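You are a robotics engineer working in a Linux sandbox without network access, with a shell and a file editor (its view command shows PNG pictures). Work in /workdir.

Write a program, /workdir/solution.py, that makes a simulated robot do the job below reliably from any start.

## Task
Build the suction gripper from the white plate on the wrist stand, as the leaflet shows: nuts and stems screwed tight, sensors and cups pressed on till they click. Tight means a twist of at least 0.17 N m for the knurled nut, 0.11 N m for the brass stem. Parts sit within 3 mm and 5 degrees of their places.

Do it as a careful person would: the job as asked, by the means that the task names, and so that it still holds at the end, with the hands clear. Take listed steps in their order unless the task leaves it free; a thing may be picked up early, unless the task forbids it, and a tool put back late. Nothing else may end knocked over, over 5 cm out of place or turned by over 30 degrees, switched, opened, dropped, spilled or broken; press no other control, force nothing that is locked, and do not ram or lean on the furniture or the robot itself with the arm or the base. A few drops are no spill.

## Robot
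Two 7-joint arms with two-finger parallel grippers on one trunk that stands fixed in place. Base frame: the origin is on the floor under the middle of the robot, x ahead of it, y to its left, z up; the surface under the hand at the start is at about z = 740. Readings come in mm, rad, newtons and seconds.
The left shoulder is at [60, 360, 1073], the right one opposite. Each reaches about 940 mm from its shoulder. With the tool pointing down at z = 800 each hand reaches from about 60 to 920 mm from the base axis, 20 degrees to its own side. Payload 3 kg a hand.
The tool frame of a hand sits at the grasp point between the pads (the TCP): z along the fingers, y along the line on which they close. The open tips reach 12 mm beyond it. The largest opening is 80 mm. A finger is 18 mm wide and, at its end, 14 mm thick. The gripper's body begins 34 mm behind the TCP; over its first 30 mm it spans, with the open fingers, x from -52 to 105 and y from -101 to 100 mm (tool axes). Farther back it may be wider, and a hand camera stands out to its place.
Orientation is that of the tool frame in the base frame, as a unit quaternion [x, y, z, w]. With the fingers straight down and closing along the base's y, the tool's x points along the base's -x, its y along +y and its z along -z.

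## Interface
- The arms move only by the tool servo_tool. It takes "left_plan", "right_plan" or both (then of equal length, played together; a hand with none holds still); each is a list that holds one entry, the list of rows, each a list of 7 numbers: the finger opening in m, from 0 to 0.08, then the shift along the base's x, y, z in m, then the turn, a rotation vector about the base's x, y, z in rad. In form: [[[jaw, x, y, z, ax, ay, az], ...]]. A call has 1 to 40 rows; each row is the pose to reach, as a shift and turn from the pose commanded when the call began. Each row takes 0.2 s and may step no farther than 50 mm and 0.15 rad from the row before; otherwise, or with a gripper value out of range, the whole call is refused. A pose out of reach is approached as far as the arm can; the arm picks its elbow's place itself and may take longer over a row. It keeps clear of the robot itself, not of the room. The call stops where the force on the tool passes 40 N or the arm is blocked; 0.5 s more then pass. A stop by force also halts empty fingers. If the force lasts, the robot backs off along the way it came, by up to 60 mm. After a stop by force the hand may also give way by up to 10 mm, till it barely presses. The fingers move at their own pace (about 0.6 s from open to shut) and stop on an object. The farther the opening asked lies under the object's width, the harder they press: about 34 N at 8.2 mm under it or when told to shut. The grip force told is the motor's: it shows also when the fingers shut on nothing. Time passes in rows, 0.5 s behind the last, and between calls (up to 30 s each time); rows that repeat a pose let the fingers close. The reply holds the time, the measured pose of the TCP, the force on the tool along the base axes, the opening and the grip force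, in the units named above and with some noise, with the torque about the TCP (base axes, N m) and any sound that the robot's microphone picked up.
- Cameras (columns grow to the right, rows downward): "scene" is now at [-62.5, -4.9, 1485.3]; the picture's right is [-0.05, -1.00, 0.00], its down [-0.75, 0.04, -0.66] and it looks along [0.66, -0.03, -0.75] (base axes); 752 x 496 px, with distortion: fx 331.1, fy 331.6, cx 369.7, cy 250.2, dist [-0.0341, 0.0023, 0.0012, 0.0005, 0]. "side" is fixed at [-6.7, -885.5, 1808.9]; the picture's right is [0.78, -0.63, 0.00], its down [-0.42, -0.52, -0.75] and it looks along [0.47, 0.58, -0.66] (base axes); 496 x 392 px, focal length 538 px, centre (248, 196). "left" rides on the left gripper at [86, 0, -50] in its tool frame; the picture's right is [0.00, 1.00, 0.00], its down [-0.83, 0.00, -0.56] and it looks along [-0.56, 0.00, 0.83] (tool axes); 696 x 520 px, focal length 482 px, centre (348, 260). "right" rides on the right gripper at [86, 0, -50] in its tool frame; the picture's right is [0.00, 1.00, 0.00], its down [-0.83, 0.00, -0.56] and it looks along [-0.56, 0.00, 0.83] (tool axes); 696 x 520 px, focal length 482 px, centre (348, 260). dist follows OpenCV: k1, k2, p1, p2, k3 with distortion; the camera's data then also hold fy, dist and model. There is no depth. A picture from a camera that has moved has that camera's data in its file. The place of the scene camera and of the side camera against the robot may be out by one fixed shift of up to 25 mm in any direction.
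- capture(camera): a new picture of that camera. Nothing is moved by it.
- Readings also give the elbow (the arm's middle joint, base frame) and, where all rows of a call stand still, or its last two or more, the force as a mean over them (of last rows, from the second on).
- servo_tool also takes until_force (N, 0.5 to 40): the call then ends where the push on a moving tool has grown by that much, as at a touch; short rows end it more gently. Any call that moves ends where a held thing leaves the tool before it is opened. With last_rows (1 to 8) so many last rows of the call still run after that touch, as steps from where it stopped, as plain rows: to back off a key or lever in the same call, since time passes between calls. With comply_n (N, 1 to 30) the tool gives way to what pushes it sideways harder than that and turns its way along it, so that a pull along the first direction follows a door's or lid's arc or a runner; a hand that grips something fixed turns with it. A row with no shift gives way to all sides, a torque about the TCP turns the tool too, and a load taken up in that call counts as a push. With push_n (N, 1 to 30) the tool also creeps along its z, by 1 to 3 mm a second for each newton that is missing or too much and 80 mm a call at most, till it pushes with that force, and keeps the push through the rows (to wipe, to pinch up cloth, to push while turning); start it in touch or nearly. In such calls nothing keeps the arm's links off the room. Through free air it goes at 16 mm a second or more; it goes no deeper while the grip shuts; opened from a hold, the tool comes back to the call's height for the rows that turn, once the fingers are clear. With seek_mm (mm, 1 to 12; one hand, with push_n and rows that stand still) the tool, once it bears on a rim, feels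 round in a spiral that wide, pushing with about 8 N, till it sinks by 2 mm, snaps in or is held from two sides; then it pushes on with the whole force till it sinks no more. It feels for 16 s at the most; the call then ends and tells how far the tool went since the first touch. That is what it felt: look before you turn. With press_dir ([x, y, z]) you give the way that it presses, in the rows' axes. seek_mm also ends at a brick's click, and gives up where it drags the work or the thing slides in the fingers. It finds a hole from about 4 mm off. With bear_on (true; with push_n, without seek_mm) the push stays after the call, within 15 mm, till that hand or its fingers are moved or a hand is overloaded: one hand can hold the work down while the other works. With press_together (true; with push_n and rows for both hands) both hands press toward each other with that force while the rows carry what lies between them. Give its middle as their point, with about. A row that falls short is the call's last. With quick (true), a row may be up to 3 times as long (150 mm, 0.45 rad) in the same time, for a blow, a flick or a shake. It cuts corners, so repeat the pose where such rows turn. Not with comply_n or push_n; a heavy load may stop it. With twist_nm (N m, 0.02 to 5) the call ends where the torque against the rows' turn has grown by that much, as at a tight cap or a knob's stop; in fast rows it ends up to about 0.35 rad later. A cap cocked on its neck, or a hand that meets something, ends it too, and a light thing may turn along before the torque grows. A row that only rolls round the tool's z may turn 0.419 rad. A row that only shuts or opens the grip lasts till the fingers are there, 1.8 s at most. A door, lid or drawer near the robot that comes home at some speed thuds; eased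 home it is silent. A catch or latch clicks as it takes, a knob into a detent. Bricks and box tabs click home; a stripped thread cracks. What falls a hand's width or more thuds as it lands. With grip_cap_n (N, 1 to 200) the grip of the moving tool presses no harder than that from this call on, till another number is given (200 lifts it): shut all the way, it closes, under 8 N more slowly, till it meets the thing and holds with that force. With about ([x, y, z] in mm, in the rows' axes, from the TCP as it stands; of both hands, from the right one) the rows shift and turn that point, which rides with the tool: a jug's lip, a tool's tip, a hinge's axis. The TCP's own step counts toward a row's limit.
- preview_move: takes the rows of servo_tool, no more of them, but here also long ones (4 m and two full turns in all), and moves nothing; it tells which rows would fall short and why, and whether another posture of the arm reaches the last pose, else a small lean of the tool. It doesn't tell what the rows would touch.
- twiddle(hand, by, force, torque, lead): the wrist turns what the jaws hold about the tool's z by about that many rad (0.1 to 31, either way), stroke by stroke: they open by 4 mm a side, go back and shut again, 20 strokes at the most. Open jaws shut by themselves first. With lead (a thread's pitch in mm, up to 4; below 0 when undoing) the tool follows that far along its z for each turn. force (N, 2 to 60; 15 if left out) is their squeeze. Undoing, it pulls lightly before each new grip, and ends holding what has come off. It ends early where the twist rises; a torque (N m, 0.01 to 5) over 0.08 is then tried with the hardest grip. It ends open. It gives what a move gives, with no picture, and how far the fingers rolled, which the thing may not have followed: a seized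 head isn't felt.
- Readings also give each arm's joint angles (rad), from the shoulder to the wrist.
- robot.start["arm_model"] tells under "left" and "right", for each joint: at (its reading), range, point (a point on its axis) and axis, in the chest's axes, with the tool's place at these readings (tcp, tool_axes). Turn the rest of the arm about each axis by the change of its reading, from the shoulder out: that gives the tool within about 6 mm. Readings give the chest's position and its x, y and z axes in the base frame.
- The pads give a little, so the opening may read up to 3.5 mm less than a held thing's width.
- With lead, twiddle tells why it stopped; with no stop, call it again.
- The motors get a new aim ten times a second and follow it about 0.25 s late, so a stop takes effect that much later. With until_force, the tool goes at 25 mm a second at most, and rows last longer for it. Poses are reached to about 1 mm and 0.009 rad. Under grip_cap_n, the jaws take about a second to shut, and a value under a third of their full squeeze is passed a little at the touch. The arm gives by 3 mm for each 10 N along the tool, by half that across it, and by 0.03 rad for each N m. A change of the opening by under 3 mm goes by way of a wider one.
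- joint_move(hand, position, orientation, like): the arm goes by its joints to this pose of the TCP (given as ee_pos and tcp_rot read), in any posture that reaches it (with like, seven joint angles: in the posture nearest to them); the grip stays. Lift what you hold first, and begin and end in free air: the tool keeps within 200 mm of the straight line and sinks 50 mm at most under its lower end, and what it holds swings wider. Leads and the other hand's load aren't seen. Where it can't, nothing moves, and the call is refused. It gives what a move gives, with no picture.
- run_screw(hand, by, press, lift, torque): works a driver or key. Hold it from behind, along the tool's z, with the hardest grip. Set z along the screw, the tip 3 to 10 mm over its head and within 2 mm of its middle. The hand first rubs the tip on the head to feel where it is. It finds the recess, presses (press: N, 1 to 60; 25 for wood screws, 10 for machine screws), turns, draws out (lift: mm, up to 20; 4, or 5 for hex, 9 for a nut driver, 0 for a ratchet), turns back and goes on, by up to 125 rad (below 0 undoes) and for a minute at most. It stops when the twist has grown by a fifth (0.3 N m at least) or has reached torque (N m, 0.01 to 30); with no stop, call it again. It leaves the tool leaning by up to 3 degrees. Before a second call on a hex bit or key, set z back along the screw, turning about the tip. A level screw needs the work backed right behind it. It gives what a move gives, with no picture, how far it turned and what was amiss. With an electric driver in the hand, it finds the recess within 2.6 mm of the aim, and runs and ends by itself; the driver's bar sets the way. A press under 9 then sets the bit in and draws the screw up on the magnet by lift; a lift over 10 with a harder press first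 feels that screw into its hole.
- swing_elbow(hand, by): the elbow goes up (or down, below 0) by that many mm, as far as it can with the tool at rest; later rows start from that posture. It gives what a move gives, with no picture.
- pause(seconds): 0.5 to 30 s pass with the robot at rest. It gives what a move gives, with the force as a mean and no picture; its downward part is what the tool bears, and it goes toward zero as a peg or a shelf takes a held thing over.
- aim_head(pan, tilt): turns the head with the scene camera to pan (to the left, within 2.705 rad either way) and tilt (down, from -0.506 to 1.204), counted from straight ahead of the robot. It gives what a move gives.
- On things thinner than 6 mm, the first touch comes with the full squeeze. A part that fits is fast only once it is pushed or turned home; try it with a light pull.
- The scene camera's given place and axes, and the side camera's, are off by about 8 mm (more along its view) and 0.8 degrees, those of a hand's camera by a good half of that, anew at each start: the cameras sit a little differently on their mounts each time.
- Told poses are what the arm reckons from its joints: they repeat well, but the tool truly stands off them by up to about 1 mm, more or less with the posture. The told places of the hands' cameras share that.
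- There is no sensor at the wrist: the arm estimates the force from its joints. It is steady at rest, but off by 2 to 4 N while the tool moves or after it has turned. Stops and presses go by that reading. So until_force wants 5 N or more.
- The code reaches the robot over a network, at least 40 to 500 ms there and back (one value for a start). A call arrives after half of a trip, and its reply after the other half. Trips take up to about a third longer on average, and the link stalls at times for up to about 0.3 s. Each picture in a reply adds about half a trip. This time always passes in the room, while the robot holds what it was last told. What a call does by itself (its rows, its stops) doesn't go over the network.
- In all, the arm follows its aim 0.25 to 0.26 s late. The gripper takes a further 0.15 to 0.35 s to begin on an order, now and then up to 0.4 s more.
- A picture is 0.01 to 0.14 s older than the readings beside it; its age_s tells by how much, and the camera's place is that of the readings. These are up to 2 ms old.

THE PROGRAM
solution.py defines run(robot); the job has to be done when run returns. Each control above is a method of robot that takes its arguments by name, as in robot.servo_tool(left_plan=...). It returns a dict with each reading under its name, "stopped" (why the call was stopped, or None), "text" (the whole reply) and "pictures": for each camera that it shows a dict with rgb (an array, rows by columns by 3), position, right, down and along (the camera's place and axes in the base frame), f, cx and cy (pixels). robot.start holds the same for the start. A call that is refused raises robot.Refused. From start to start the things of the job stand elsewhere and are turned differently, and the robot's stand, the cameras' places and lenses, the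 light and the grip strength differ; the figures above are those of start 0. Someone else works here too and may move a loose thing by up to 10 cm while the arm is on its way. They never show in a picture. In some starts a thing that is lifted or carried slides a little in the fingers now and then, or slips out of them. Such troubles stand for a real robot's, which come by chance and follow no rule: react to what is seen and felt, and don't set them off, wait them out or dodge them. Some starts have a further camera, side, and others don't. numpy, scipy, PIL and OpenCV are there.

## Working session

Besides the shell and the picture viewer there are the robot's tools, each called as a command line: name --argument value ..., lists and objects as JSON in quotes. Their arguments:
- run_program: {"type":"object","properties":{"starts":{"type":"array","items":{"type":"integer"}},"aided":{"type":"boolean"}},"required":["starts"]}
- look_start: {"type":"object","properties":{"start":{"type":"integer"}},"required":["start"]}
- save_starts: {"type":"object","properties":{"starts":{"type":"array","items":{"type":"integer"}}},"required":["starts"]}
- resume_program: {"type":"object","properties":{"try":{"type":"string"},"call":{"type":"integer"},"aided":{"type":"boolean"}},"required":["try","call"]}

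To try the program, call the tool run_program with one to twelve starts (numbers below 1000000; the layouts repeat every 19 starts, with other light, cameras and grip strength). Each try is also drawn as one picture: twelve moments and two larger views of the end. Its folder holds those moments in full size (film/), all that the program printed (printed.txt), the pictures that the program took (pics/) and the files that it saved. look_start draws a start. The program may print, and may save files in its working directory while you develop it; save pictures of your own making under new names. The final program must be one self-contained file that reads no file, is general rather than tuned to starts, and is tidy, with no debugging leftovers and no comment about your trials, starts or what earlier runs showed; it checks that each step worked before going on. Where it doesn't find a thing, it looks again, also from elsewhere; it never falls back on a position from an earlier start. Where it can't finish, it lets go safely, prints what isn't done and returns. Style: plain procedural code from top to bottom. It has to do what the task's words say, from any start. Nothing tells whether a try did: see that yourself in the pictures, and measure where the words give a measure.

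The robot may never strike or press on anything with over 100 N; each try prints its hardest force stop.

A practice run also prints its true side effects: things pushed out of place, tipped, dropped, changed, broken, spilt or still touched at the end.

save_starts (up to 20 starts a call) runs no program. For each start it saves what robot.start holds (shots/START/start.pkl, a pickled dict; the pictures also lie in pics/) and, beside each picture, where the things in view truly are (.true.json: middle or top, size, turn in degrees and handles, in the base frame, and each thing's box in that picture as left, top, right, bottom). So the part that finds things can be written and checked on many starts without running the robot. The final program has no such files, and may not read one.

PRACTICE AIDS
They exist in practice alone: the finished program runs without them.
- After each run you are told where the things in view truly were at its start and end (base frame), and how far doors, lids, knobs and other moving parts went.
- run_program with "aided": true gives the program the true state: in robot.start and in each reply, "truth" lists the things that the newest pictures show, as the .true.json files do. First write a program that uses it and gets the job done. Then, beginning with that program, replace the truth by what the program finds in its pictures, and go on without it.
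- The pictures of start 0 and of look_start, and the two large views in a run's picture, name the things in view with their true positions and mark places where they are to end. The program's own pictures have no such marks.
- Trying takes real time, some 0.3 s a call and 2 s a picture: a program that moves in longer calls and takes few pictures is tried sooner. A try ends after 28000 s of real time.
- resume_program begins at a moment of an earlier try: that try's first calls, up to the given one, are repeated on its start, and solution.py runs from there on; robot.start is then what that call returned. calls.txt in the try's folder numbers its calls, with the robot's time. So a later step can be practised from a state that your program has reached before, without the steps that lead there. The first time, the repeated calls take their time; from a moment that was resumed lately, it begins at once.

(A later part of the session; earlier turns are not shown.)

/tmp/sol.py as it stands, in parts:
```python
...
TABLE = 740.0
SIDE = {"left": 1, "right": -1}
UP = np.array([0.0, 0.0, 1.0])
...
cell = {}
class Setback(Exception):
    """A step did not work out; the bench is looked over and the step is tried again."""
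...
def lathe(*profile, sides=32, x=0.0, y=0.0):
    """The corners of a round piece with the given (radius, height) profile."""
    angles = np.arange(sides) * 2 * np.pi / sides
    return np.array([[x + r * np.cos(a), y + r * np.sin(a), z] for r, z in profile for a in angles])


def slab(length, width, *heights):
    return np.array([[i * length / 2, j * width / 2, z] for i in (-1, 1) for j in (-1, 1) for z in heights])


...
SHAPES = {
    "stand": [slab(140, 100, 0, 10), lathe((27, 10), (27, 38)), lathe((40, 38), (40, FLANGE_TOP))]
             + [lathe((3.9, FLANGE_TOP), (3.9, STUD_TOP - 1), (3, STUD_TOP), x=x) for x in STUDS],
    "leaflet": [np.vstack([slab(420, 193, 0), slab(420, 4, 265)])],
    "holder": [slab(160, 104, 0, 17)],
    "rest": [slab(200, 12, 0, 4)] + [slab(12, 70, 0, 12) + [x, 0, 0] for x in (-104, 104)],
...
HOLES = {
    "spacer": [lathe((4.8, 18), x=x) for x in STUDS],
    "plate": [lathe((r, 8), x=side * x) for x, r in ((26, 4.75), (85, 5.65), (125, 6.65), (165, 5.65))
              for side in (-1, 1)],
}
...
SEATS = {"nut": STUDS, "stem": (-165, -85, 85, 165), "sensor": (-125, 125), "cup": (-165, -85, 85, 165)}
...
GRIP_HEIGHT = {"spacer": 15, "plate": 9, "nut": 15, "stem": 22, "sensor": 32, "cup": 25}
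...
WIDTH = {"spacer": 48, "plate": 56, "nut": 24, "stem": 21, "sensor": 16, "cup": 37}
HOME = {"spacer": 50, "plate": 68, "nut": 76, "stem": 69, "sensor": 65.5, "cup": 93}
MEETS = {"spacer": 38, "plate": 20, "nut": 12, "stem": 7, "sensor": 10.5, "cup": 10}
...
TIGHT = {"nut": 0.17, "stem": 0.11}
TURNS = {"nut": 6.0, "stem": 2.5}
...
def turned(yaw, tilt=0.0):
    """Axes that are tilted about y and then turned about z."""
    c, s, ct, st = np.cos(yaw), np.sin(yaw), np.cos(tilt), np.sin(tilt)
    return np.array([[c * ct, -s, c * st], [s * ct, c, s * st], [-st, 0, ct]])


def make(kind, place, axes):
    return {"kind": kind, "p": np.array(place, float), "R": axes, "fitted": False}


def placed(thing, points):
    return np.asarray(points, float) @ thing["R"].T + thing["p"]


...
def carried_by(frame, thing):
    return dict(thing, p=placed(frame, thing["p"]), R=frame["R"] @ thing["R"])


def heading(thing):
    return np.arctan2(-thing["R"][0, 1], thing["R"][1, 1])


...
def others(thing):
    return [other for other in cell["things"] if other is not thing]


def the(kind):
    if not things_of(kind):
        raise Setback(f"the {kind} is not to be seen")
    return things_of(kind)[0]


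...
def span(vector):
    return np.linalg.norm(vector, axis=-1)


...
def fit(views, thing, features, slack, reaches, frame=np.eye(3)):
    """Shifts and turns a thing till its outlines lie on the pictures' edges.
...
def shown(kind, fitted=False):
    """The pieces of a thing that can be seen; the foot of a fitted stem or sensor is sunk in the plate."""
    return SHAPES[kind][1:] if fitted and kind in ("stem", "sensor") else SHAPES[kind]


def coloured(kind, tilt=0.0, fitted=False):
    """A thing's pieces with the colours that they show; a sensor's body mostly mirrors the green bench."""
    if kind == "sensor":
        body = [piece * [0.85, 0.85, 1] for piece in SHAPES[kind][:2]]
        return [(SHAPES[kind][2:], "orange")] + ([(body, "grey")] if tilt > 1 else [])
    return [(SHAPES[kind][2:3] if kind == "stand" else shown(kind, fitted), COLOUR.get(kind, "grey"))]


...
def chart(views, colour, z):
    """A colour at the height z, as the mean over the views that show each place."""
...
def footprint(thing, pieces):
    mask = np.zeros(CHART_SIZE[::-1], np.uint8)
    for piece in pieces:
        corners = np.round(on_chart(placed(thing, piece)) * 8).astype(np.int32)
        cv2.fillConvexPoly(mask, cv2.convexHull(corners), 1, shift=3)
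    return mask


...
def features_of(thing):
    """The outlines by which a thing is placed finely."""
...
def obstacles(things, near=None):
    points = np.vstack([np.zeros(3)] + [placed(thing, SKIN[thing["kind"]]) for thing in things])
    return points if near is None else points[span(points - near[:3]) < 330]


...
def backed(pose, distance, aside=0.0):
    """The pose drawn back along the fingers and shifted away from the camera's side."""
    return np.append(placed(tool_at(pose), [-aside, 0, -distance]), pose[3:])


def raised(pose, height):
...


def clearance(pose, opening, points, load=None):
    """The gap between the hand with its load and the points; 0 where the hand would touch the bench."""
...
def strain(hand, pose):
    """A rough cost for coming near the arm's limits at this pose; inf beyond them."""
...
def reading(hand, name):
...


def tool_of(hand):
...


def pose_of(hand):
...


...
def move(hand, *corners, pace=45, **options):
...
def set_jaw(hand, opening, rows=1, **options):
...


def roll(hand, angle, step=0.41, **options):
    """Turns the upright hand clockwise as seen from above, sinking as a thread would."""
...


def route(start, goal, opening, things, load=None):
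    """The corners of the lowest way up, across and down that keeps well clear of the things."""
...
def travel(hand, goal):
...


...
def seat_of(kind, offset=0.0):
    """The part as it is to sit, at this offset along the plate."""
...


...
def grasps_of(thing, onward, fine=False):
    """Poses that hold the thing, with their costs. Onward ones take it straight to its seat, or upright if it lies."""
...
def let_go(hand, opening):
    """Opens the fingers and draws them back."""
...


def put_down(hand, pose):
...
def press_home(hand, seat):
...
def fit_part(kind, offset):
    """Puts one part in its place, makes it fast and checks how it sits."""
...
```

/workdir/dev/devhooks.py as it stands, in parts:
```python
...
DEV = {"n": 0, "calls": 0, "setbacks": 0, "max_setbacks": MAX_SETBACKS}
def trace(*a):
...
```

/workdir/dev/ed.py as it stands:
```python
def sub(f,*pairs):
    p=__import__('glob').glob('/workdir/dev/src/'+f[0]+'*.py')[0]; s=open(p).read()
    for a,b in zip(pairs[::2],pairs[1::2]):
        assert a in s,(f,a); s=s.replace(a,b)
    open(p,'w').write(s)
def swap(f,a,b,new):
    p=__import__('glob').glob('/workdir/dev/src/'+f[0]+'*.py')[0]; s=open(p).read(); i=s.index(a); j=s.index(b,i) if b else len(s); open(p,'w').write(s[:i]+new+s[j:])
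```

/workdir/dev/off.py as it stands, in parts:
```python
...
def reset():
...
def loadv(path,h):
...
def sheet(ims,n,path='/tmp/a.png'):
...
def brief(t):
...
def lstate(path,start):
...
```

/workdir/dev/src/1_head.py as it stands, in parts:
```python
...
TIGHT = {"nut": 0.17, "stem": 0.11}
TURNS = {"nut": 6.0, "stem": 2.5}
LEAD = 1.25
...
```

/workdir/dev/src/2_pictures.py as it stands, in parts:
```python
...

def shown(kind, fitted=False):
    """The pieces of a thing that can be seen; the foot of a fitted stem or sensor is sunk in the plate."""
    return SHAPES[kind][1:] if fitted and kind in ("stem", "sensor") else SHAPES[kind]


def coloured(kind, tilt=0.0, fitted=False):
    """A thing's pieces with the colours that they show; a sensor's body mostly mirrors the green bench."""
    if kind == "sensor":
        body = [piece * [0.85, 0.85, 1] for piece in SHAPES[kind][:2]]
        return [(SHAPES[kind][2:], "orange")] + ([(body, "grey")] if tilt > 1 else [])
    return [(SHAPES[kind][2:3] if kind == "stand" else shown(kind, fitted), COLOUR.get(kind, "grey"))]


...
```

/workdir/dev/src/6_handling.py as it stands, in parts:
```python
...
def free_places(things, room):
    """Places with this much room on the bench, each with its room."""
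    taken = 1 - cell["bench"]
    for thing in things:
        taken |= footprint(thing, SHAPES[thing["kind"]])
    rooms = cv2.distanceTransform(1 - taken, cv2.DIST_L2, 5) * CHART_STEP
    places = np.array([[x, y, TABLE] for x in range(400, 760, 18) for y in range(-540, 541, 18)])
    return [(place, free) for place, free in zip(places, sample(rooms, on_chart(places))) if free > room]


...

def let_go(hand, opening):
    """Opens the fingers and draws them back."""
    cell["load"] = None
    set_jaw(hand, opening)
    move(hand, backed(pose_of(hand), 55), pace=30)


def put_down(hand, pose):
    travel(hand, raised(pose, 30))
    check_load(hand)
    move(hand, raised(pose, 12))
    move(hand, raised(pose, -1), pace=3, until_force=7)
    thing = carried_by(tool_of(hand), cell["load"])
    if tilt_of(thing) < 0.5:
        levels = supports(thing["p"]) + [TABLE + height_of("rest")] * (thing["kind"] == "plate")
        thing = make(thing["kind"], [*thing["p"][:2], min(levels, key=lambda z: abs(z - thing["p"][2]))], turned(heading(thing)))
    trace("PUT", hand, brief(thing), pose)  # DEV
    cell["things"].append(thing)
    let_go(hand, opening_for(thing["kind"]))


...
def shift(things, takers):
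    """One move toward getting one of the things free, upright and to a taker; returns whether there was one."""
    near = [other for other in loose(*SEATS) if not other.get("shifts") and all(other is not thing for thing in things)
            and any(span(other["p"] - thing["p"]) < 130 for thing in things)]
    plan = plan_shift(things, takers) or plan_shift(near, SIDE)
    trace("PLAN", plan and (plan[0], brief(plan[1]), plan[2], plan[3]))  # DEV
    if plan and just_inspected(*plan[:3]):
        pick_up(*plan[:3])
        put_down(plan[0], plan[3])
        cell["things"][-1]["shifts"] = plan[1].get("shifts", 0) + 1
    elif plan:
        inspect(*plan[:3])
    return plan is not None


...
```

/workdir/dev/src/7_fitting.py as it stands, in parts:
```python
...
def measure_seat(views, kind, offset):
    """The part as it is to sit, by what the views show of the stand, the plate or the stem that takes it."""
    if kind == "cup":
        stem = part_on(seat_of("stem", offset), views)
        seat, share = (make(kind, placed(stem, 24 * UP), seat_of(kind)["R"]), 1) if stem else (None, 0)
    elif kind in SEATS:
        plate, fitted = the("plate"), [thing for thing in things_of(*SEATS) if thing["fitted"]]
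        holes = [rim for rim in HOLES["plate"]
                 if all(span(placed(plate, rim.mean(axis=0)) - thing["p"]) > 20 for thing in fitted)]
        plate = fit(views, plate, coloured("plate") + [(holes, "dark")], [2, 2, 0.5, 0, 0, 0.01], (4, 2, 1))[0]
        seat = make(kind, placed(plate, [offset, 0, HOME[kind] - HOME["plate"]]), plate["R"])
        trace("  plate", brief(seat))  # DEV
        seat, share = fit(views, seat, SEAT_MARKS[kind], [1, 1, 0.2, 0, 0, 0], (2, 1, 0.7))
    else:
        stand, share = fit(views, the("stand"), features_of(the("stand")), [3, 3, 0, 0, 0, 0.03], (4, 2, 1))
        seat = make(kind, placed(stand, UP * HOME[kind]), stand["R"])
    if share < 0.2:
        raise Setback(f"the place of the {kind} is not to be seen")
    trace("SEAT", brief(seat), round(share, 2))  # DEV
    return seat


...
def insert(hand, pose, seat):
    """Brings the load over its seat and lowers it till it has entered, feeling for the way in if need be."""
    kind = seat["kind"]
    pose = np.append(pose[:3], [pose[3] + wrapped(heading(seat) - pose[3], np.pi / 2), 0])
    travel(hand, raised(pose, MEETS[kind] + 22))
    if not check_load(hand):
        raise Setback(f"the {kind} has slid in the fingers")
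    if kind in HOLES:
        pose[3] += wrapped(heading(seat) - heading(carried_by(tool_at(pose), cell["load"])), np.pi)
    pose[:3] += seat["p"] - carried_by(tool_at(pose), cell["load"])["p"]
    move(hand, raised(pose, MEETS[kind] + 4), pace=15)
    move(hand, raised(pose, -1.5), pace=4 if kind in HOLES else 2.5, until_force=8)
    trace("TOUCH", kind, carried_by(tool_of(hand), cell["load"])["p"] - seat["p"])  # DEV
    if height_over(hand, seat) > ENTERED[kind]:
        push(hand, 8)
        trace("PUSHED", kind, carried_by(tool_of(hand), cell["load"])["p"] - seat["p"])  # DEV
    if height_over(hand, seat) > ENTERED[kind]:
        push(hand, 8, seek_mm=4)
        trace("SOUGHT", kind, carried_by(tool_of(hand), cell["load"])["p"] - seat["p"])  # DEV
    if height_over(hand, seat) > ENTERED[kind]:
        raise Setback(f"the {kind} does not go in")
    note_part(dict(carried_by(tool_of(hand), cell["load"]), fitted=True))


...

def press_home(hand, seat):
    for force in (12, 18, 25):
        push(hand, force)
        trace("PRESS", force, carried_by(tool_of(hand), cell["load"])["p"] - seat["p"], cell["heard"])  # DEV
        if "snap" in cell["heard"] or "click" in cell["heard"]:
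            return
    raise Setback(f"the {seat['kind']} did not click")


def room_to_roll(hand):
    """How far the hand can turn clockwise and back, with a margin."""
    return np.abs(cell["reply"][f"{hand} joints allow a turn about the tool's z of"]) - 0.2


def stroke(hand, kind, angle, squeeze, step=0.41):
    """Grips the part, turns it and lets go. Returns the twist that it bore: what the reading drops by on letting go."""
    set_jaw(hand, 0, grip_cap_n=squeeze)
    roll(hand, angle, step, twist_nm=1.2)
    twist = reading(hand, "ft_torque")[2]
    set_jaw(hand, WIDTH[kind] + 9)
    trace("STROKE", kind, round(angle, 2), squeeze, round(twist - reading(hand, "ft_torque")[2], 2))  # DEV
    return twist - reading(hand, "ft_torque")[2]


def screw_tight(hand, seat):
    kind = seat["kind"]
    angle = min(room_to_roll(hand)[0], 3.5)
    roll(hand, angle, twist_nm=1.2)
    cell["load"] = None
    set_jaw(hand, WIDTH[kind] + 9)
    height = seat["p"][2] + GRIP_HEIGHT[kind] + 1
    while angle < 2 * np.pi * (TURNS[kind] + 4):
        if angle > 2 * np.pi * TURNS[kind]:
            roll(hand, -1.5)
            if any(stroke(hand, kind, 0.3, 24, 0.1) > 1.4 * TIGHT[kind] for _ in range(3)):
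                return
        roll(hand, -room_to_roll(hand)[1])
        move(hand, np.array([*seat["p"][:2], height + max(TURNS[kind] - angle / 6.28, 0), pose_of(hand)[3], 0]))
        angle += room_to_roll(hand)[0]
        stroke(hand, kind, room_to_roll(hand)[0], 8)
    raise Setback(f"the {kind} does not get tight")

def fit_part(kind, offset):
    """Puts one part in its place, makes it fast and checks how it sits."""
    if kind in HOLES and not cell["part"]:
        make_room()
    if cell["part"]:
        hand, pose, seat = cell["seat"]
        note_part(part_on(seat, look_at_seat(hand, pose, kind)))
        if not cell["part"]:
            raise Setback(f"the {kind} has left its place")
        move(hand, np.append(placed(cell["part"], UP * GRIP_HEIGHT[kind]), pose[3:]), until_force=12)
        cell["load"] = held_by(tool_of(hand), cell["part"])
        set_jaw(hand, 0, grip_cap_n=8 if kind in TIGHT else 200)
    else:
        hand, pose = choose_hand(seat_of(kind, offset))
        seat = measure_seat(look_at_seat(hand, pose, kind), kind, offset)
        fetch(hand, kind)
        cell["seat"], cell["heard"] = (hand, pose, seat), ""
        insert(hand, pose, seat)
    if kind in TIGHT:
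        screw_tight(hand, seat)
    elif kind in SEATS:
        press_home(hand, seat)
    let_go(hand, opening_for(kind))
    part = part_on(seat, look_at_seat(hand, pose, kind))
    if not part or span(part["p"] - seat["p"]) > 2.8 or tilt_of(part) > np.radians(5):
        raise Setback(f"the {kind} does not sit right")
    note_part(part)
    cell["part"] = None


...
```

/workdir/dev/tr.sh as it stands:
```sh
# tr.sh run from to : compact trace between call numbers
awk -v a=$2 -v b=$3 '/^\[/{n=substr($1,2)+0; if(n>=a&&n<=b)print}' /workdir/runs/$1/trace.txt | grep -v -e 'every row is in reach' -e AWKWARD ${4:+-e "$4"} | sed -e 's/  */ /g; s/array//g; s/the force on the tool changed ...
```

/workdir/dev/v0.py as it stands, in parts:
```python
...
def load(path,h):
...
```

View /tmp/a.png

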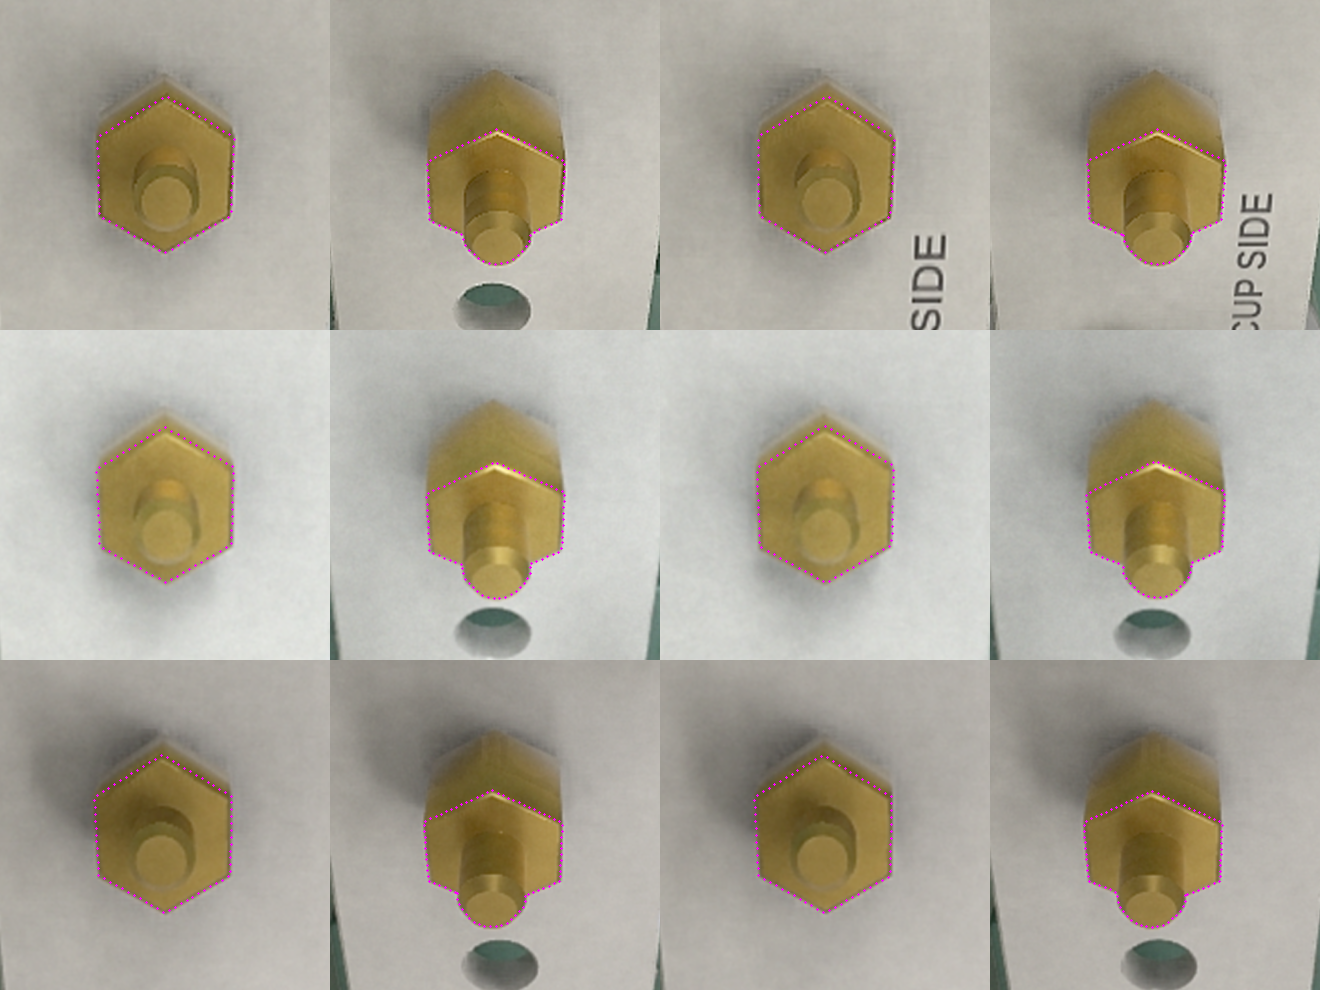

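```bash
cd /workdir/dev; cat > t15.py <<'EOF'
exec(open('off.py').read())
reset(); lstate('/workdir/runs/012_start4/state218.pkl',4)
print(*[brief(t) for t in cell['things']],sep='\n')
p=the('plate')
for g,c in grasps_of(p,True):
    if abs(g[3])<2:
        print(g,c,[strain(h,g) for h in SIDE],sorted((round(clearance(g,78,obstacles([t],p['p'])),1),t['kind']) for t in others(p))[:3])
EOF
python t15.py; grep -n 'AWKWARD' ../runs/012_start4/trace.txt | tail -8 | cut -c1-200;  W=250 bash tr.sh 012_start4 226 330 | grep -v '\] [LR] ' | cut -c1-200
```

```text
holder(646.1,314.0,740.0 y78.2 t0 s0.88)
stand(660.6,-0.0,740.0 y90.4 t0 s0.89)
leaflet(919.6,-23.2,740.0 y93.7 t0 s0.84)
rest(512.8,-78.0,740.0 y90.3 t0 s0.00)
nut(437.5,158.7,740.0 y0.0 t0 s0.61)
stem(724.8,461.3,740.0 y6.3 t0 s0.71)
sensor(443.8,207.7,740.0 y0.0 t0 s0.71)
stem(522.4,379.7,740.0 y4.8 t0 s0.65)
cup(734.6,-337.5,740.0 y0.0 t0 s0.85)
cup(639.7,-296.1,740.0 y-0.0 t0 s0.84)
sensor(417.9,88.8,740.0 y107.7 t0 s0.00)
nut(525.4,197.6,740.0 y30.1 t0 s0.00)
stem(561.7,143.7,740.0 y33.3 t0 s0.00)
cup(435.4,-144.1,740.0 y0.2 t0 s0.00)
cup(436.8,-55.6,740.0 y0.1 t0 s0.00)
stem(436.8,269.3,740.0 y-15.1 t0 s0.00)
plate(511.1,-79.0,751.9 y90.7 t0 s0.90)
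spacer(659.0,-2.6,788.7 y90.9 t0 s0.66)
[511.11 -78.96 760.93  -1.56   0.  ] 0.0 [0.0, inf] [(np.float64(0.0), 'cup'), (np.float64(24.3), 'spacer'), (np.float64(24.9), 'rest')]
[507.11 -79.01 760.93  -1.56   0.  ] 8.0 [0.0, inf] [(np.float64(0.0), 'cup'), (np.float64(24.9), 'rest'), (np.float64(28.3), 'spacer')]
[515.11 -78.92 760.93  -1.56   0.  ] 8.0 [0.0, inf] [(np.float64(0.0), 'cup'), (np.float64(20.4), 'spacer'), (np.float64(24.9), 'rest')]
[503.11 -79.06 760.93  -1.56   0.  ] 16.0 [0.0, inf] [(np.float64(0.0), 'cup'), (np.float64(23.7), 'rest'), (np.float64(32.1), 'cup')]
[519.11 -78.87 760.93  -1.56   0.  ] 16.0 [0.0, inf] [(np.float64(1.6), 'cup'), (np.float64(16.6), 'spacer'), (np.float64(24.9), 'rest')]
[511.11 -78.96 760.93   1.58   0.  ] 0.0 [inf, 0.0] [(np.float64(0.0), 'cup'), (np.float64(24.3), 'spacer'), (np.float64(24.9), 'rest')]
[515.11 -78.92 760.93   1.58   0.  ] 8.0 [inf, 0.0] [(np.float64(0.0), 'cup'), (np.float64(20.4), 'spacer'), (np.float64(24.9), 'rest')]
[507.11 -79.01 760.93   1.58   0.  ] 8.0 [inf, 0.0] [(np.float64(0.0), 'cup'), (np.float64(24.9), 'rest'), (np.float64(28.3), 'spacer')]
[519.11 -78.87 760.93   1.58   0.  ] 16.0 [inf, 0.0] [(np.float64(1.6), 'cup'), (np.float64(16.6), 'spacer'), (np.float64(24.9), 'rest')]
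[503.11 -79.06 760.93   1.58   0.  ] 16.0 [inf, 0.0] [(np.float64(0.0), 'cup'), (np.float64(23.7), 'rest'), (np.float64(32.1), 'cup')]
201:[181 292s p41] AWKWARD plate(512.8,-78.0,752.0 y90.3 t0 s0.90)
208:[187 299s p43] AWKWARD plate(511.1,-79.0,751.9 y90.7 t0 s0.90)
243:[218 335s p50] AWKWARD plate(511.1,-79.0,751.9 y90.7 t0 s0.90)
279:[251 373s p64] AWKWARD plate(512.5,-78.0,752.0 y90.3 t0 s0.90)
286:[257 389s p66] AWKWARD plate(512.5,-78.0,752.0 y90.3 t0 s0.90)
302:[269 405s p67] AWKWARD plate(512.5,-78.0,752.0 y90.3 t0 s0.90)
309:[275 412s p69] AWKWARD plate(512.5,-78.0,752.0 y90.3 t0 s0.90)
325:[287 428s p70] AWKWARD
[251 373s p64] SURVEY stand(660.6,-0.0,740.0 y90.4 t0 s0.89) rest(512.8,-78.0,740.0 y90.3 t0 s0.00) spacer(659.0,-2.6,788.7 y90.9 t0 s0.66) plate(512.5,-78.0,752.0 y90.3 t0 s0.90) holder(646.1,313.8,7
[251 373s p64] STEP ('plate', 0) cpu 66
[253 373s p64] PLAN ('right', 'cup(435.7,-143.9,740.0 y-0.0 t0 s0.84)', ([435.66, -143.86, 765. , 0.52, 0.]), ([436. , -216. , 765. , 0.52, 0.]))
[257 389s p66] INSPECT right cup(435.7,-143.9,740.0 y-0.0 t0 s0.84) -> cup(435.6,-144.0,740.0 y-0.0 t0 s0.94) last view 0.98 [0.06 0.04 -0.]
[259 389s p66] PLAN ('right', 'cup(435.6,-144.0,740.0 y-0.0 t0 s0.94)', ([435.58, -144.04, 765.04, 0.52, 0.]), ([436. , -216. , 765. , 0.52, 0.]))
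[262 396s p66] GRASP right cup(435.6,-144.0,740.0 y-0.0 t0 s0.94) [435.58 -144.04 765.04 0.52 0.] load [0.17 0. 25.16] opening 36.0
[265 400s p67] LOAD cup [0.17 0. 25.16] -> [0.2 -0.27 24.24] share 0.75
[267 403s p67] PUT right cup(435.9,-216.1,740.0 y-0.3 t0 s0.00) [436. -216. 765. 0.52 0.]
[271 405s p67] PLAN ('right', 'cup(438.1,-55.7,740.0 y0.0 t0 s0.75)', ([438.06, -55.71, 765. , 0.52, 0.]), ([418. , -18. , 765. , 0.52, 0.]))
[275 412s p69] INSPECT right cup(438.1,-55.7,740.0 y0.0 t0 s0.75) -> cup(437.1,-56.6,739.9 y-0.0 t0 s0.92) last view 0.92 [0.01 0.02 -0.]
[277 412s p69] PLAN ('right', 'cup(437.1,-56.6,739.9 y-0.0 t0 s0.92)', ([437.07, -56.6 , 764.94, 0.52, 0.]), ([418. , -18. , 765. , 0.52, 0.]))
[280 420s p69] GRASP right cup(437.1,-56.6,739.9 y-0.0 t0 s0.92) [437.07 -56.6 764.94 0.52 0.] load [-0.07 -0. 24.26] opening 35.8
[283 422s p70] LOAD cup [-0.07 -0. 24.26] -> [0.07 -0.04 24.67] share 0.74
[285 426s p70] PUT right cup(418.4,-18.0,740.0 y-0.0 t0 s0.00) [418. -18. 765. 0.52 0.]
[293 435s p72] SEAT plate(660.3,0.2,806.9 y90.2 t0 s0.00) 0.53
[298 439s p74] INSPECT right plate(512.5,-78.0,752.0 y90.3 t0 s0.90) -> plate(512.5,-77.8,751.8 y90.4 t0 s0.90) last view 0.9 [-0.05 0.02 -0.]
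[302 445s p74] GRASP right plate(512.5,-77.8,751.8 y90.4 t0 s0.90) [512.53 -77.8 760.79 1.58 0.] load [0.29 -0. 9.21] opening 55.9
[305 449s p75] LOAD plate [0.29 -0. 9.21] -> [0.02 0.15 9.49] share 0.85
[307 452s p75] TOUCH plate [0.12 0.05 19.84]
[308 453s p75] PUSHED plate [0.12 0.35 15.04]
[309 460s p75] SOUGHT plate [-0.78 -0.98 0.54]
[316 467s p77] ON SEAT plate(659.3,-1.3,808.6 y90.1 t0 s0.76) off [-1.06 -1.56 1.71]
[316 467s p77] STEP ('nut', -26) cpu 76
[321 472s p79] plate nut(659.4,-27.1,816.5 y90.2 t0 s0.00)
[321 472s p79] SEAT nut(660.1,-26.7,816.5 y90.2 t0 s0.00) 0.65
[328 477s p81] INSPECT right nut(527.2,199.2,740.0 y0.0 t0 s0.63) -> nut(526.0,198.9,739.4 y-0.0 t0 s0.84) last view 0.82 [-0.06 0. -0.]
```

```bash
cd /workdir/runs; grep -h -B3 'left the tool' 01[12]*/trace.txt | grep -v preview | sed -e 's/  */ /g' | cut -c1-260; grep -c GRASP 01[12]*/trace.txt
```

```text
[91 170s p28] send left 1 {'grip_cap_n': 200} [606.9 161.3 761.6] off [0.27 0.13 0.08] 0.008 F [ 1.1 0.5 -0.3] Tz -0.07 open 18.4 20.4 
[91 170s p28] GRASP left stem(607.3,161.5,739.8 y40.0 t0 s0.73) [607.29 161.53 761.76 -1.4 0. ] load [ 0.29 0. 21.74] opening 18.4
[92 172s p28] send left 4 {} [607.8 161.7 816.5] off [-0.51 -0.17 0.26] 0.007 F [ 0.6 -0.2 -0.1] Tz -0.09 open 0.0 14.7 
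[93 172s p28] send left 9 {} [607.1 161.1 816.6] off [-171.1 -161.1 -24.6] 0.007 F [ 0. -0.5 -0.7] Tz -0.05 open 0.0 15.4 ['stopped in row 1 (left hand): the held thing left the tool; the commanded pose is now the measured one']
[93 172s p28] SETBACK the left arm was stopped: stopped in row 1 (left hand): the held thing left the tool; the commanded pose is now the measured one )
--
 ~~~~^^^^^^^^^^^^^^^^^^^^^^^^^^^^^^^^^^^^^^^^^^^^^^^
 File "solution.py", line 643, in send
 raise Setback(f"the {hand} arm was stopped: {cell['reply']['stopped']}")
<run_path>.Setback: the left arm was stopped: stopped in row 1 (left hand): the held thing left the tool; the commanded pose is now the measured one
--
[494 885s p82] send right 15 {} [660.4 -15.7 833. ] off [0.28 0.35 0.2 ] 0.008 F [ 1.3 -0.1 -0.2] Tz -0.05 open 30.1 0.0 
[495 886s p82] send right 2 {} [660.3 -14.5 831.8] off [ 0.42 -0.65 0.02] 0.006 F [1.4 0.1 0.8] Tz -0.02 open 30.1 0.0 
[496 888s p82] send right 1 {'grip_cap_n': 8} [660.9 -14.7 832.2] off [-0.3 -0.26 -0.38] 0.004 F [ 1.8 -0.3 0.5] Tz 0.02 open 21.4 9.0 
[497 893s p82] send right 15 {'twist_nm': 1.2} [660.7 -14.9 830.4] off [-0.01 0.02 0.32] 0.125 F [-6. -8. 4.9] Tz 0.45 open 18.9 6.8 ['stopped in row 15 (right hand): the held thing left the tool; the commanded pose is now the measured one']
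--
[509 914s p82] send right 14 {} [660.5 -15.9 831.5] off [-0.01 0.78 0.31] 0.01 F [ 5.3 6.1 -3.7] Tz -0.5 open 29.9 0.0 
[510 915s p82] send right 1 {} [660.5 -15.7 831.7] off [0.22 0.55 0.09] 0.008 F [ 5.3 5.7 -4.2] Tz -0.5 open 29.9 0.1 
[511 917s p82] send right 1 {'grip_cap_n': 8} [660.8 -14.9 831.7] off [-0.14 -0.42 0.06] 0.007 F [ 4.9 6.2 -4.2] Tz -0.52 open 21.1 9.0 
[512 922s p82] send right 15 {'twist_nm': 1.2} [660.9 -15.2 830.9] off [-0.2 0.01 -0.37] 0.014 F [-6.8 -9.7 5.2] Tz 0.73 open 19.6 6.6 ['stopped in row 15 (right hand): the held thing left the tool; the commanded pose is now the measured one']
--
[55 94s p22] send left 2 {'until_force': 12} [742.3 112.5 771.8] off [-0.12 0.17 -0.18] 0.003 F [ 0.1 -0.6 -0.7] Tz -0.02 open 27.5 0.1 
[56 96s p22] send left 1 {'grip_cap_n': 200} [742.3 112.4 771.8] off [-0.09 0.22 -0.13] 0.002 F [-0.4 -0.5 -1.2] Tz -0.05 open 15.0 33.2 
[56 96s p22] GRASP left sensor(742.2,112.7,739.6 y-0.0 t0 s0.89) [742.18 112.67 771.62 -0.26 0. ] load [ 0.22 0. 32.18] opening 15.0
[57 98s p22] send left 4 {} [742.2 112.6 826.2] off [-0.02 0.07 0.42] 0.003 F [-0.3 -1. -0.8] Tz -0.03 open 0.0 25.2 ['stopped in row 4 (left hand): the held thing left the tool; the commanded pose is now the measured one']
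--
[204 308s p53] send right 2 {'until_force': 12} [ 737.2 -209.6 754.7] off [ 0.5 0.23 -0.06] 0.004 F [ 1. -1.1 0.3] Tz 0.06 open 70.2 0.1 
[205 310s p53] send right 1 {'grip_cap_n': 200} [ 737.2 -209.6 754.7] off [ 0.35 0.16 -0.04] 0.003 F [ 0.6 -1.3 1. ] Tz 0.04 open 47.8 33.0 
[205 310s p53] GRASP right spacer(737.7,-209.4,739.6 y172.3 t0 s0.78) [ 737.7 -209.37 754.64 -0.14 0. ] load [-0.49 0. 15.06] opening 47.8
[206 312s p53] send right 4 {} [ 738.6 -209.1 809.8] off [-0.9 -0.27 -0.16] 0.006 F [ 1.1 -0.3 -0.4] Tz 0.05 open 0.0 25.5 ['stopped in row 4 (right hand): the held thing left the tool; the commanded pose is now the measured one']
--
[306 438s p83] send right 1 {'grip_cap_n': 200} [615.4 72.3 754.3] off [0.1 0.11 0.09] 0.004 F [-0.3 0.5 0.7] Tz -0.09 open 22.2 33.4 
[306 438s p83] GRASP right nut(615.5,72.4,739.3 y0.0 t0 s0.86) [615.54 72.41 754.35 0. 0. ] load [-0.14 0. 15.15] opening 22.2
[307 440s p83] send right 4 {} [615.1 72.3 809.1] off [0.44 0.11 0.25] 0.005 F [ 0.3 -0.9 -0.7] Tz -0.05 open 22.2 32.8 
[308 443s p83] send right 16 {} [679.8 -29.9 865.3] off [ 30.23 -46.72 -0.3 ] 0.511 F [-0.3 -0.5 0.3] Tz 0.11 open 0.0 25.6 ['heard: thud', 'stopped in row 13 (right hand): the held thing left the tool; the commanded pose is now the measured one']
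--
[185 328s p44] send left 1 {'grip_cap_n': 200} [ 635.2 -107.5 754.8] off [-0.14 -0.2 0.21] 0.005 F [ 1.1 0.4 -0.5] Tz 0.04 open 47.9 20.3 
[185 328s p44] GRASP left spacer(635.0,-107.7,740.1 y6.2 t0 s0.00) [ 635.01 -107.75 755.14 0.11 0. ] load [ 0.15 -0. 14.56] opening 47.9
[186 330s p44] send left 4 {} [ 634.5 -107.4 810.3] off [ 0.51 -0.35 -0.16] 0.007 F [ 1.5 -0.3 -2.8] Tz -0.1 open 47.9 20.4 
[187 332s p44] send left 17 {} [641.4 -76.2 864.8] off [ 18.87 125.45 0.2 ] 1.354 F [1.6 0.2 0.8] Tz 0.0 open 0.0 15.8 ['stopped in row 7 (left hand): the held thing left the tool; the commanded pose is now the measured one']
011_start0/trace.txt:5
011_start13/trace.txt:7
011_start4/trace.txt:0
011_start9/trace.txt:3
012_start0/trace.txt:15
012_start13/trace.txt:10
012_start4/trace.txt:14
012_start9/trace.txt:12
```

```bash
cd /workdir/dev; cat > /tmp/e.py <<'EOF'
from ed import *
swap('2','def shown(','def coloured(','''def shown(kind, fitted=False):
    """The pieces of a thing that show well. On the plate, a sensor's foot is sunk and a stem's flats mirror it."""
    if fitted and kind == "stem":
        return [lathe((10.9, 23), (9.9, 24), sides=6), SHAPES[kind][2]]
    return SHAPES[kind][1:] if fitted and kind == "sensor" else SHAPES[kind]


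''')
swap('6','def let_go(','def put_down(','''def let_go(hand, opening, distance=55):
    """Opens the fingers and draws them back; what is left of a push makes that way shorter."""
    cell["load"] = None
    set_jaw(hand, opening)
    move(hand, backed(pose_of(hand), distance), pace=30, until_force=30)


''')
sub('6','''        taken |= footprint(thing, SHAPES[thing["kind"]])
''','''        to_be_held = thing["kind"] in HOLES and not thing["fitted"] and thing["p"][2] < TABLE + 30
        taken |= footprint(thing, SHAPES[thing["kind"]] + [slab(10, 110, 0)] * to_be_held)
''','''if not other.get("shifts") and all(other is not thing for thing in things)
            and any(span(other["p"] - thing["p"]) < 130 for thing in things)]''','''if other.get("shifts", 0) < 2
            and 0 < min(span(other["p"] - thing["p"]) for thing in things) < 130]''')
swap('7','def press_home(','def fit_part(','''def press_home(hand, seat):
    """Presses the load down, harder each time, till it clicks."""
    for force in (12, 17, 23, 30):
        if not clicked():
            move(hand, raised(pose_of(hand), -MEETS[seat["kind"]] - force / 2), pace=1.2, until_force=force)
            trace("PRESS", force, carried_by(tool_of(hand), cell["load"])["p"] - seat["p"], cell["heard"])  # DEV
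    if not clicked():
        raise Setback(f"the {seat['kind']} did not click")


def clicked():
    return "snap" in cell["heard"] or "click" in cell["heard"]


def room_to_roll(hand):
    """How far the hand can turn clockwise and back, with a margin."""
    return np.abs(cell["reply"][f"{hand} joints allow a turn about the tool's z of"]) - 0.2


def spin(hand, angle):
    """Turns what the fingers hold clockwise; returns how far the hand went."""
    room = room_to_roll(hand)[0]
    roll(hand, min(angle, room), twist_nm=1.5)
    return room - room_to_roll(hand)[0]


def wrench(hand, kind):
    """Turns the part with a hard grip till it stands still and its edges prise the fingers apart.

    Returns the twist that it bore then, which is what the reading drops by on letting go; None if it kept turning.
    """
    set_jaw(hand, 0, grip_cap_n=32)
    openings = [reading(hand, "opening")]
    while len(openings) < 10 and openings[-1] < min(openings) + 0.6:
        spin(hand, 0.15)
        openings.append(reading(hand, "opening"))
    twist = reading(hand, "ft_torque")[2]
    set_jaw(hand, WIDTH[kind] + 9)
    trace("WRENCH", kind, np.array(openings), round(twist - reading(hand, "ft_torque")[2], 2))  # DEV
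    return twist - reading(hand, "ft_torque")[2] if openings[-1] >= min(openings) + 0.6 else None


def screw_tight(hand, seat):
    """Runs the load down its thread with a light grip, stroke by stroke, and then tightens it."""
    kind = seat["kind"]
    turns = spin(hand, 3.5) / (2 * np.pi)
    let_go(hand, WIDTH[kind] + 9, 4)
    for _ in range(int(TURNS[kind]) + 8):
        roll(hand, -room_to_roll(hand)[1])
        height = GRIP_HEIGHT[kind] + 1 + max(TURNS[kind] - turns, 0)
        move(hand, np.append(seat["p"] + height * UP, [pose_of(hand)[3], 0]))
        while turns > TURNS[kind] and room_to_roll(hand)[0] > 1.4:
            twist = wrench(hand, kind)
            if twist is None:
                break
            if twist > 1.1 * TIGHT[kind]:
                return
        set_jaw(hand, 0, grip_cap_n=8)
        turns += spin(hand, 7) / (2 * np.pi)
        set_jaw(hand, WIDTH[kind] + 9)
    raise Setback(f"the {kind} does not get tight")


''')
sub('7','''    travel(hand, raised(pose, MEETS[kind] + 22))
''','''    if kind in SEATS:
        in_front = np.array([pose[0] - 150, pose[1], pose_of(hand)[2], *pose[3:]])
        move(hand, *route(pose_of(hand), in_front, WIDTH[kind], cell["things"], cell["load"])[:2])
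    travel(hand, raised(pose, MEETS[kind] + 22))
''','''    """Brings the load over its seat and lowers it''','''    """Brings the load over its seat from the front and lowers it''',
'''        seat, share = (make(kind, placed(stem, 24 * UP), seat_of(kind)["R"]), 1) if stem else (None, 0)
''','''        if not stem:
            raise Setback("the stem for the cup is not to be seen")
        stem = dict(stem, p=np.append(stem["p"][:2], TABLE + HOME["stem"]), R=turned(heading(stem)))
        stem, share = fit(views, stem, features_of(stem), [2, 2, 0.2, 0, 0, 0.1], (1.5, 1))
        seat = make(kind, placed(stem, (HOME[kind] - HOME["stem"]) * UP), seat_of(kind)["R"])
''')
sub('1','TURNS = {"nut": 6.0, "stem": 2.5}','TURNS = {"nut": 6.6, "stem": 3.0}')
EOF
PYTHONPATH=. python /tmp/e.py; ls ../runs/012_start0/state*; tail -5 ../runs/012_start0/trace.txt | cut -c1-200; tail -3 ../runs/012_start0/calls.txt | cut -c1-200
```

```text
../runs/012_start0/state168.pkl
../runs/012_start0/state193.pkl
../runs/012_start0/state291.pkl
../runs/012_start0/state364.pkl
../runs/012_start0/state412.pkl
../runs/012_start0/state43.pkl
../runs/012_start0/state459.pkl
../runs/012_start0/state526.pkl
../runs/012_start0/state580.pkl
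../runs/012_start0/state607.pkl
../runs/012_start0/state657.pkl
../runs/012_start0/state694.pkl
    ~~~~^^^^^^^^^^^^^^^^^^^^^^^^^^^^^^^^^^^^^^^^^^^^^^^
  File "solution.py", line 651, in send
    raise Setback(f"the {hand} arm fell short")
<run_path>.Setback: the left arm fell short

702 1254.0 s servo_tool
703 1256.1 s servo_tool
704 1257.4 s servo_tool
```

```bash
cd /workdir/dev; cat t3.py; timeout 500 python t3.py 17 11 2>&1 | cut -c1-900
```

```text
exec(open('off.py').read())
starts=[int(a) for a in sys.argv[1:]] or [0,2,4,7,8,9,10,11,12,15,16,17]
for s in starts:
    reset(); t0=time.time()
    d=f'../runs/009_start{s}'
    views=[loadv(f'{d}/sv_{h}{i}.pkl',h) for h in SIDE for i in (1,0,2,3,4,5)]
    truth={(t['name'],tuple(t['centre'])):t for v in views for t in v['truth']}
    cell['bench']=find_bench(views)
    plate=find_large(views,'plate',752)
    print('START',s,'plate',plate['p'],round(plate['score'],2),'t',round(time.time()-t0,1))
    for h in SIDE:
        cv=[loadv(f'{d}/cal_{h}{i}.pkl',h) for i in range(4)]
        m,e=solve_mount(cv,plate); cell['mount'][h]=m
        print('  mount',h,m[:3],np.degrees(m[3:]),round(e,2))
    views=[mounted(v,cell['mount'][v['hand']]) for v in views]
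    t1=time.time()
    for k,z in (('plate',752),('holder',740),('stand',740),('leaflet',740),('spacer',740)):
        t=find_large(views,k,z)
        if t: cell['things'].append(t)
        else: print('  MISSING',k)
    t2=time.time()
    find_small(views,list(SEATS))
    print('  times',round(t1-t0,1),round(t2-t1,1),round(time.time()-t2,1),{k:len(things_of(k)) for k in SEATS})
    out=[]
    for t in cell['things']:
        c=[u for u in truth.values() if NAMES.get(u['name'])==t['kind']]
        if not c: out.append(f"{t['kind']} {t['p']} {np.degrees(heading(t)):.1f} s{t['score']:.2f}"); continue
        u=min(c,key=lambda u:span(middle(t)-u['centre'])); e=middle(t)-u['centre']
        dy=wrapped(np.degrees(heading(t))-u['yaw'],60 if t['kind']=='stem' else 180)
        out.append(f"{t['kind']} e{span(e):.1f}"+(f" y{dy:.0f}" if t['kind'] not in('nut','cup','sensor') else '')+f" s{t['score']:.2f}"+(f" tilt {np.degrees(tilt_of(t)):.0f}/{u['tilt']} {np.degrees(heading(t)):.0f}/{u['yaw']}" if u['tilt'] or tilt_of(t)>.1 else ''))
    print('  ',' | '.join(out))
    pickle.dump({k:cell[k] for k in ('things','mount','tint','bench')},open(f'/tmp/cell{s}.pkl','wb'))
START 17 plate [ 567.18 -111.88  752.  ] 0.8 t 1.9
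  mount left [1.44 3.84 4.09] [-0.83  0.65  0.12] 0.44
  mount right [  3.75   4.16 -10.91] [-0.25  0.09  0.03] 0.2
  MISSING leaflet
  times 2.9 6.6 7.2 {'nut': 2, 'stem': 4, 'sensor': 2, 'cup': 4}
   plate e0.5 y0 s0.89 | holder e1.5 y0 s0.89 | stand [ 709.54 -100.08  740.  ] 90.3 s0.90 | spacer e0.3 y0 s0.82 | cup e0.3 s0.85 | sensor e2.1 s0.76 | stem e0.4 y2 s0.74 | stem e0.6 y-7 s0.73 | stem e1.2 y28 s0.71 tilt 90/90 17/109.0 | cup e0.9 s0.82 | stem e1.6 y-2 s0.74 | cup e0.6 s0.87 | nut e1.7 s0.67 | nut e1.8 s0.70 | cup e0.8 s0.85 | sensor e1.3 s0.81
START 11 plate [554.03 -79.16 752.  ] 0.84 t 3.0
  mount left [ 3.61 -1.34  7.13] [ 0.01 -0.03  0.01] 0.28
  mount right [ 0.37 -2.31 -1.64] [-0.04  0.24  0.21] 0.26
  times 3.6 7.4 9.7 {'nut': 2, 'stem': 4, 'sensor': 2, 'cup': 4}
   plate e1.4 y0 s0.88 | holder e0.6 y0 s0.89 | stand [ 709.79 -151.17  740.  ] 90.2 s0.90 | leaflet e15.1 y-0 s0.67 | spacer e2.0 y0 s0.89 | cup e2.1 s0.80 | sensor e1.0 s0.82 | stem e1.4 y5 s0.74 | cup e2.3 s0.79 | nut e1.1 s0.72 | nut e0.9 s0.70 | cup e2.4 s0.81 | sensor e0.9 s0.82 | stem e1.7 y11 s0.76 | cup e1.4 s0.79 | stem e2.0 y2 s0.74 | stem e0.8 y-3 s0.74
```

```bash
cd /workdir/dev; cat > t16.py <<'EOF'
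exec(open('off.py').read())
ims=[]
for s in (17,11):
    reset(); cell.update(pickle.load(open(f'/tmp/cell{s}.pkl','rb')))
    d=f'../runs/009_start{s}'
    views=[loadv(f'{d}/sv_{h}{i}.pkl',h) for h in SIDE for i in (1,0,2,3,4,5)]
    print([t for v in views for t in v['truth'] if t['name']=='leaflet'][0])
    c=chart(views,'not green',740); im=np.dstack([c*255,cell['bench']*120,c*255]).astype(np.uint8); ims.append(im)
    v=views[3]; ims.append(np.vstack([cv2.resize(views[k]['raw'][...,::-1],(450,400)) for k in (3,9)]))
sheet(ims,4)
EOF
python t16.py
```

```text
{'name': 'leaflet', 'centre': [998.0, -97.0, 873.0], 'size': [420.0, 193.0, 265.0], 'yaw': -96.0, 'tilt': 0, 'foot_top_z': [740.0, 1005.0]}
{'name': 'leaflet', 'centre': [974.0, -128.0, 873.0], 'size': [420.0, 193.0, 265.0], 'yaw': -96.0, 'tilt': 0, 'foot_top_z': [740.0, 1005.0]}
```

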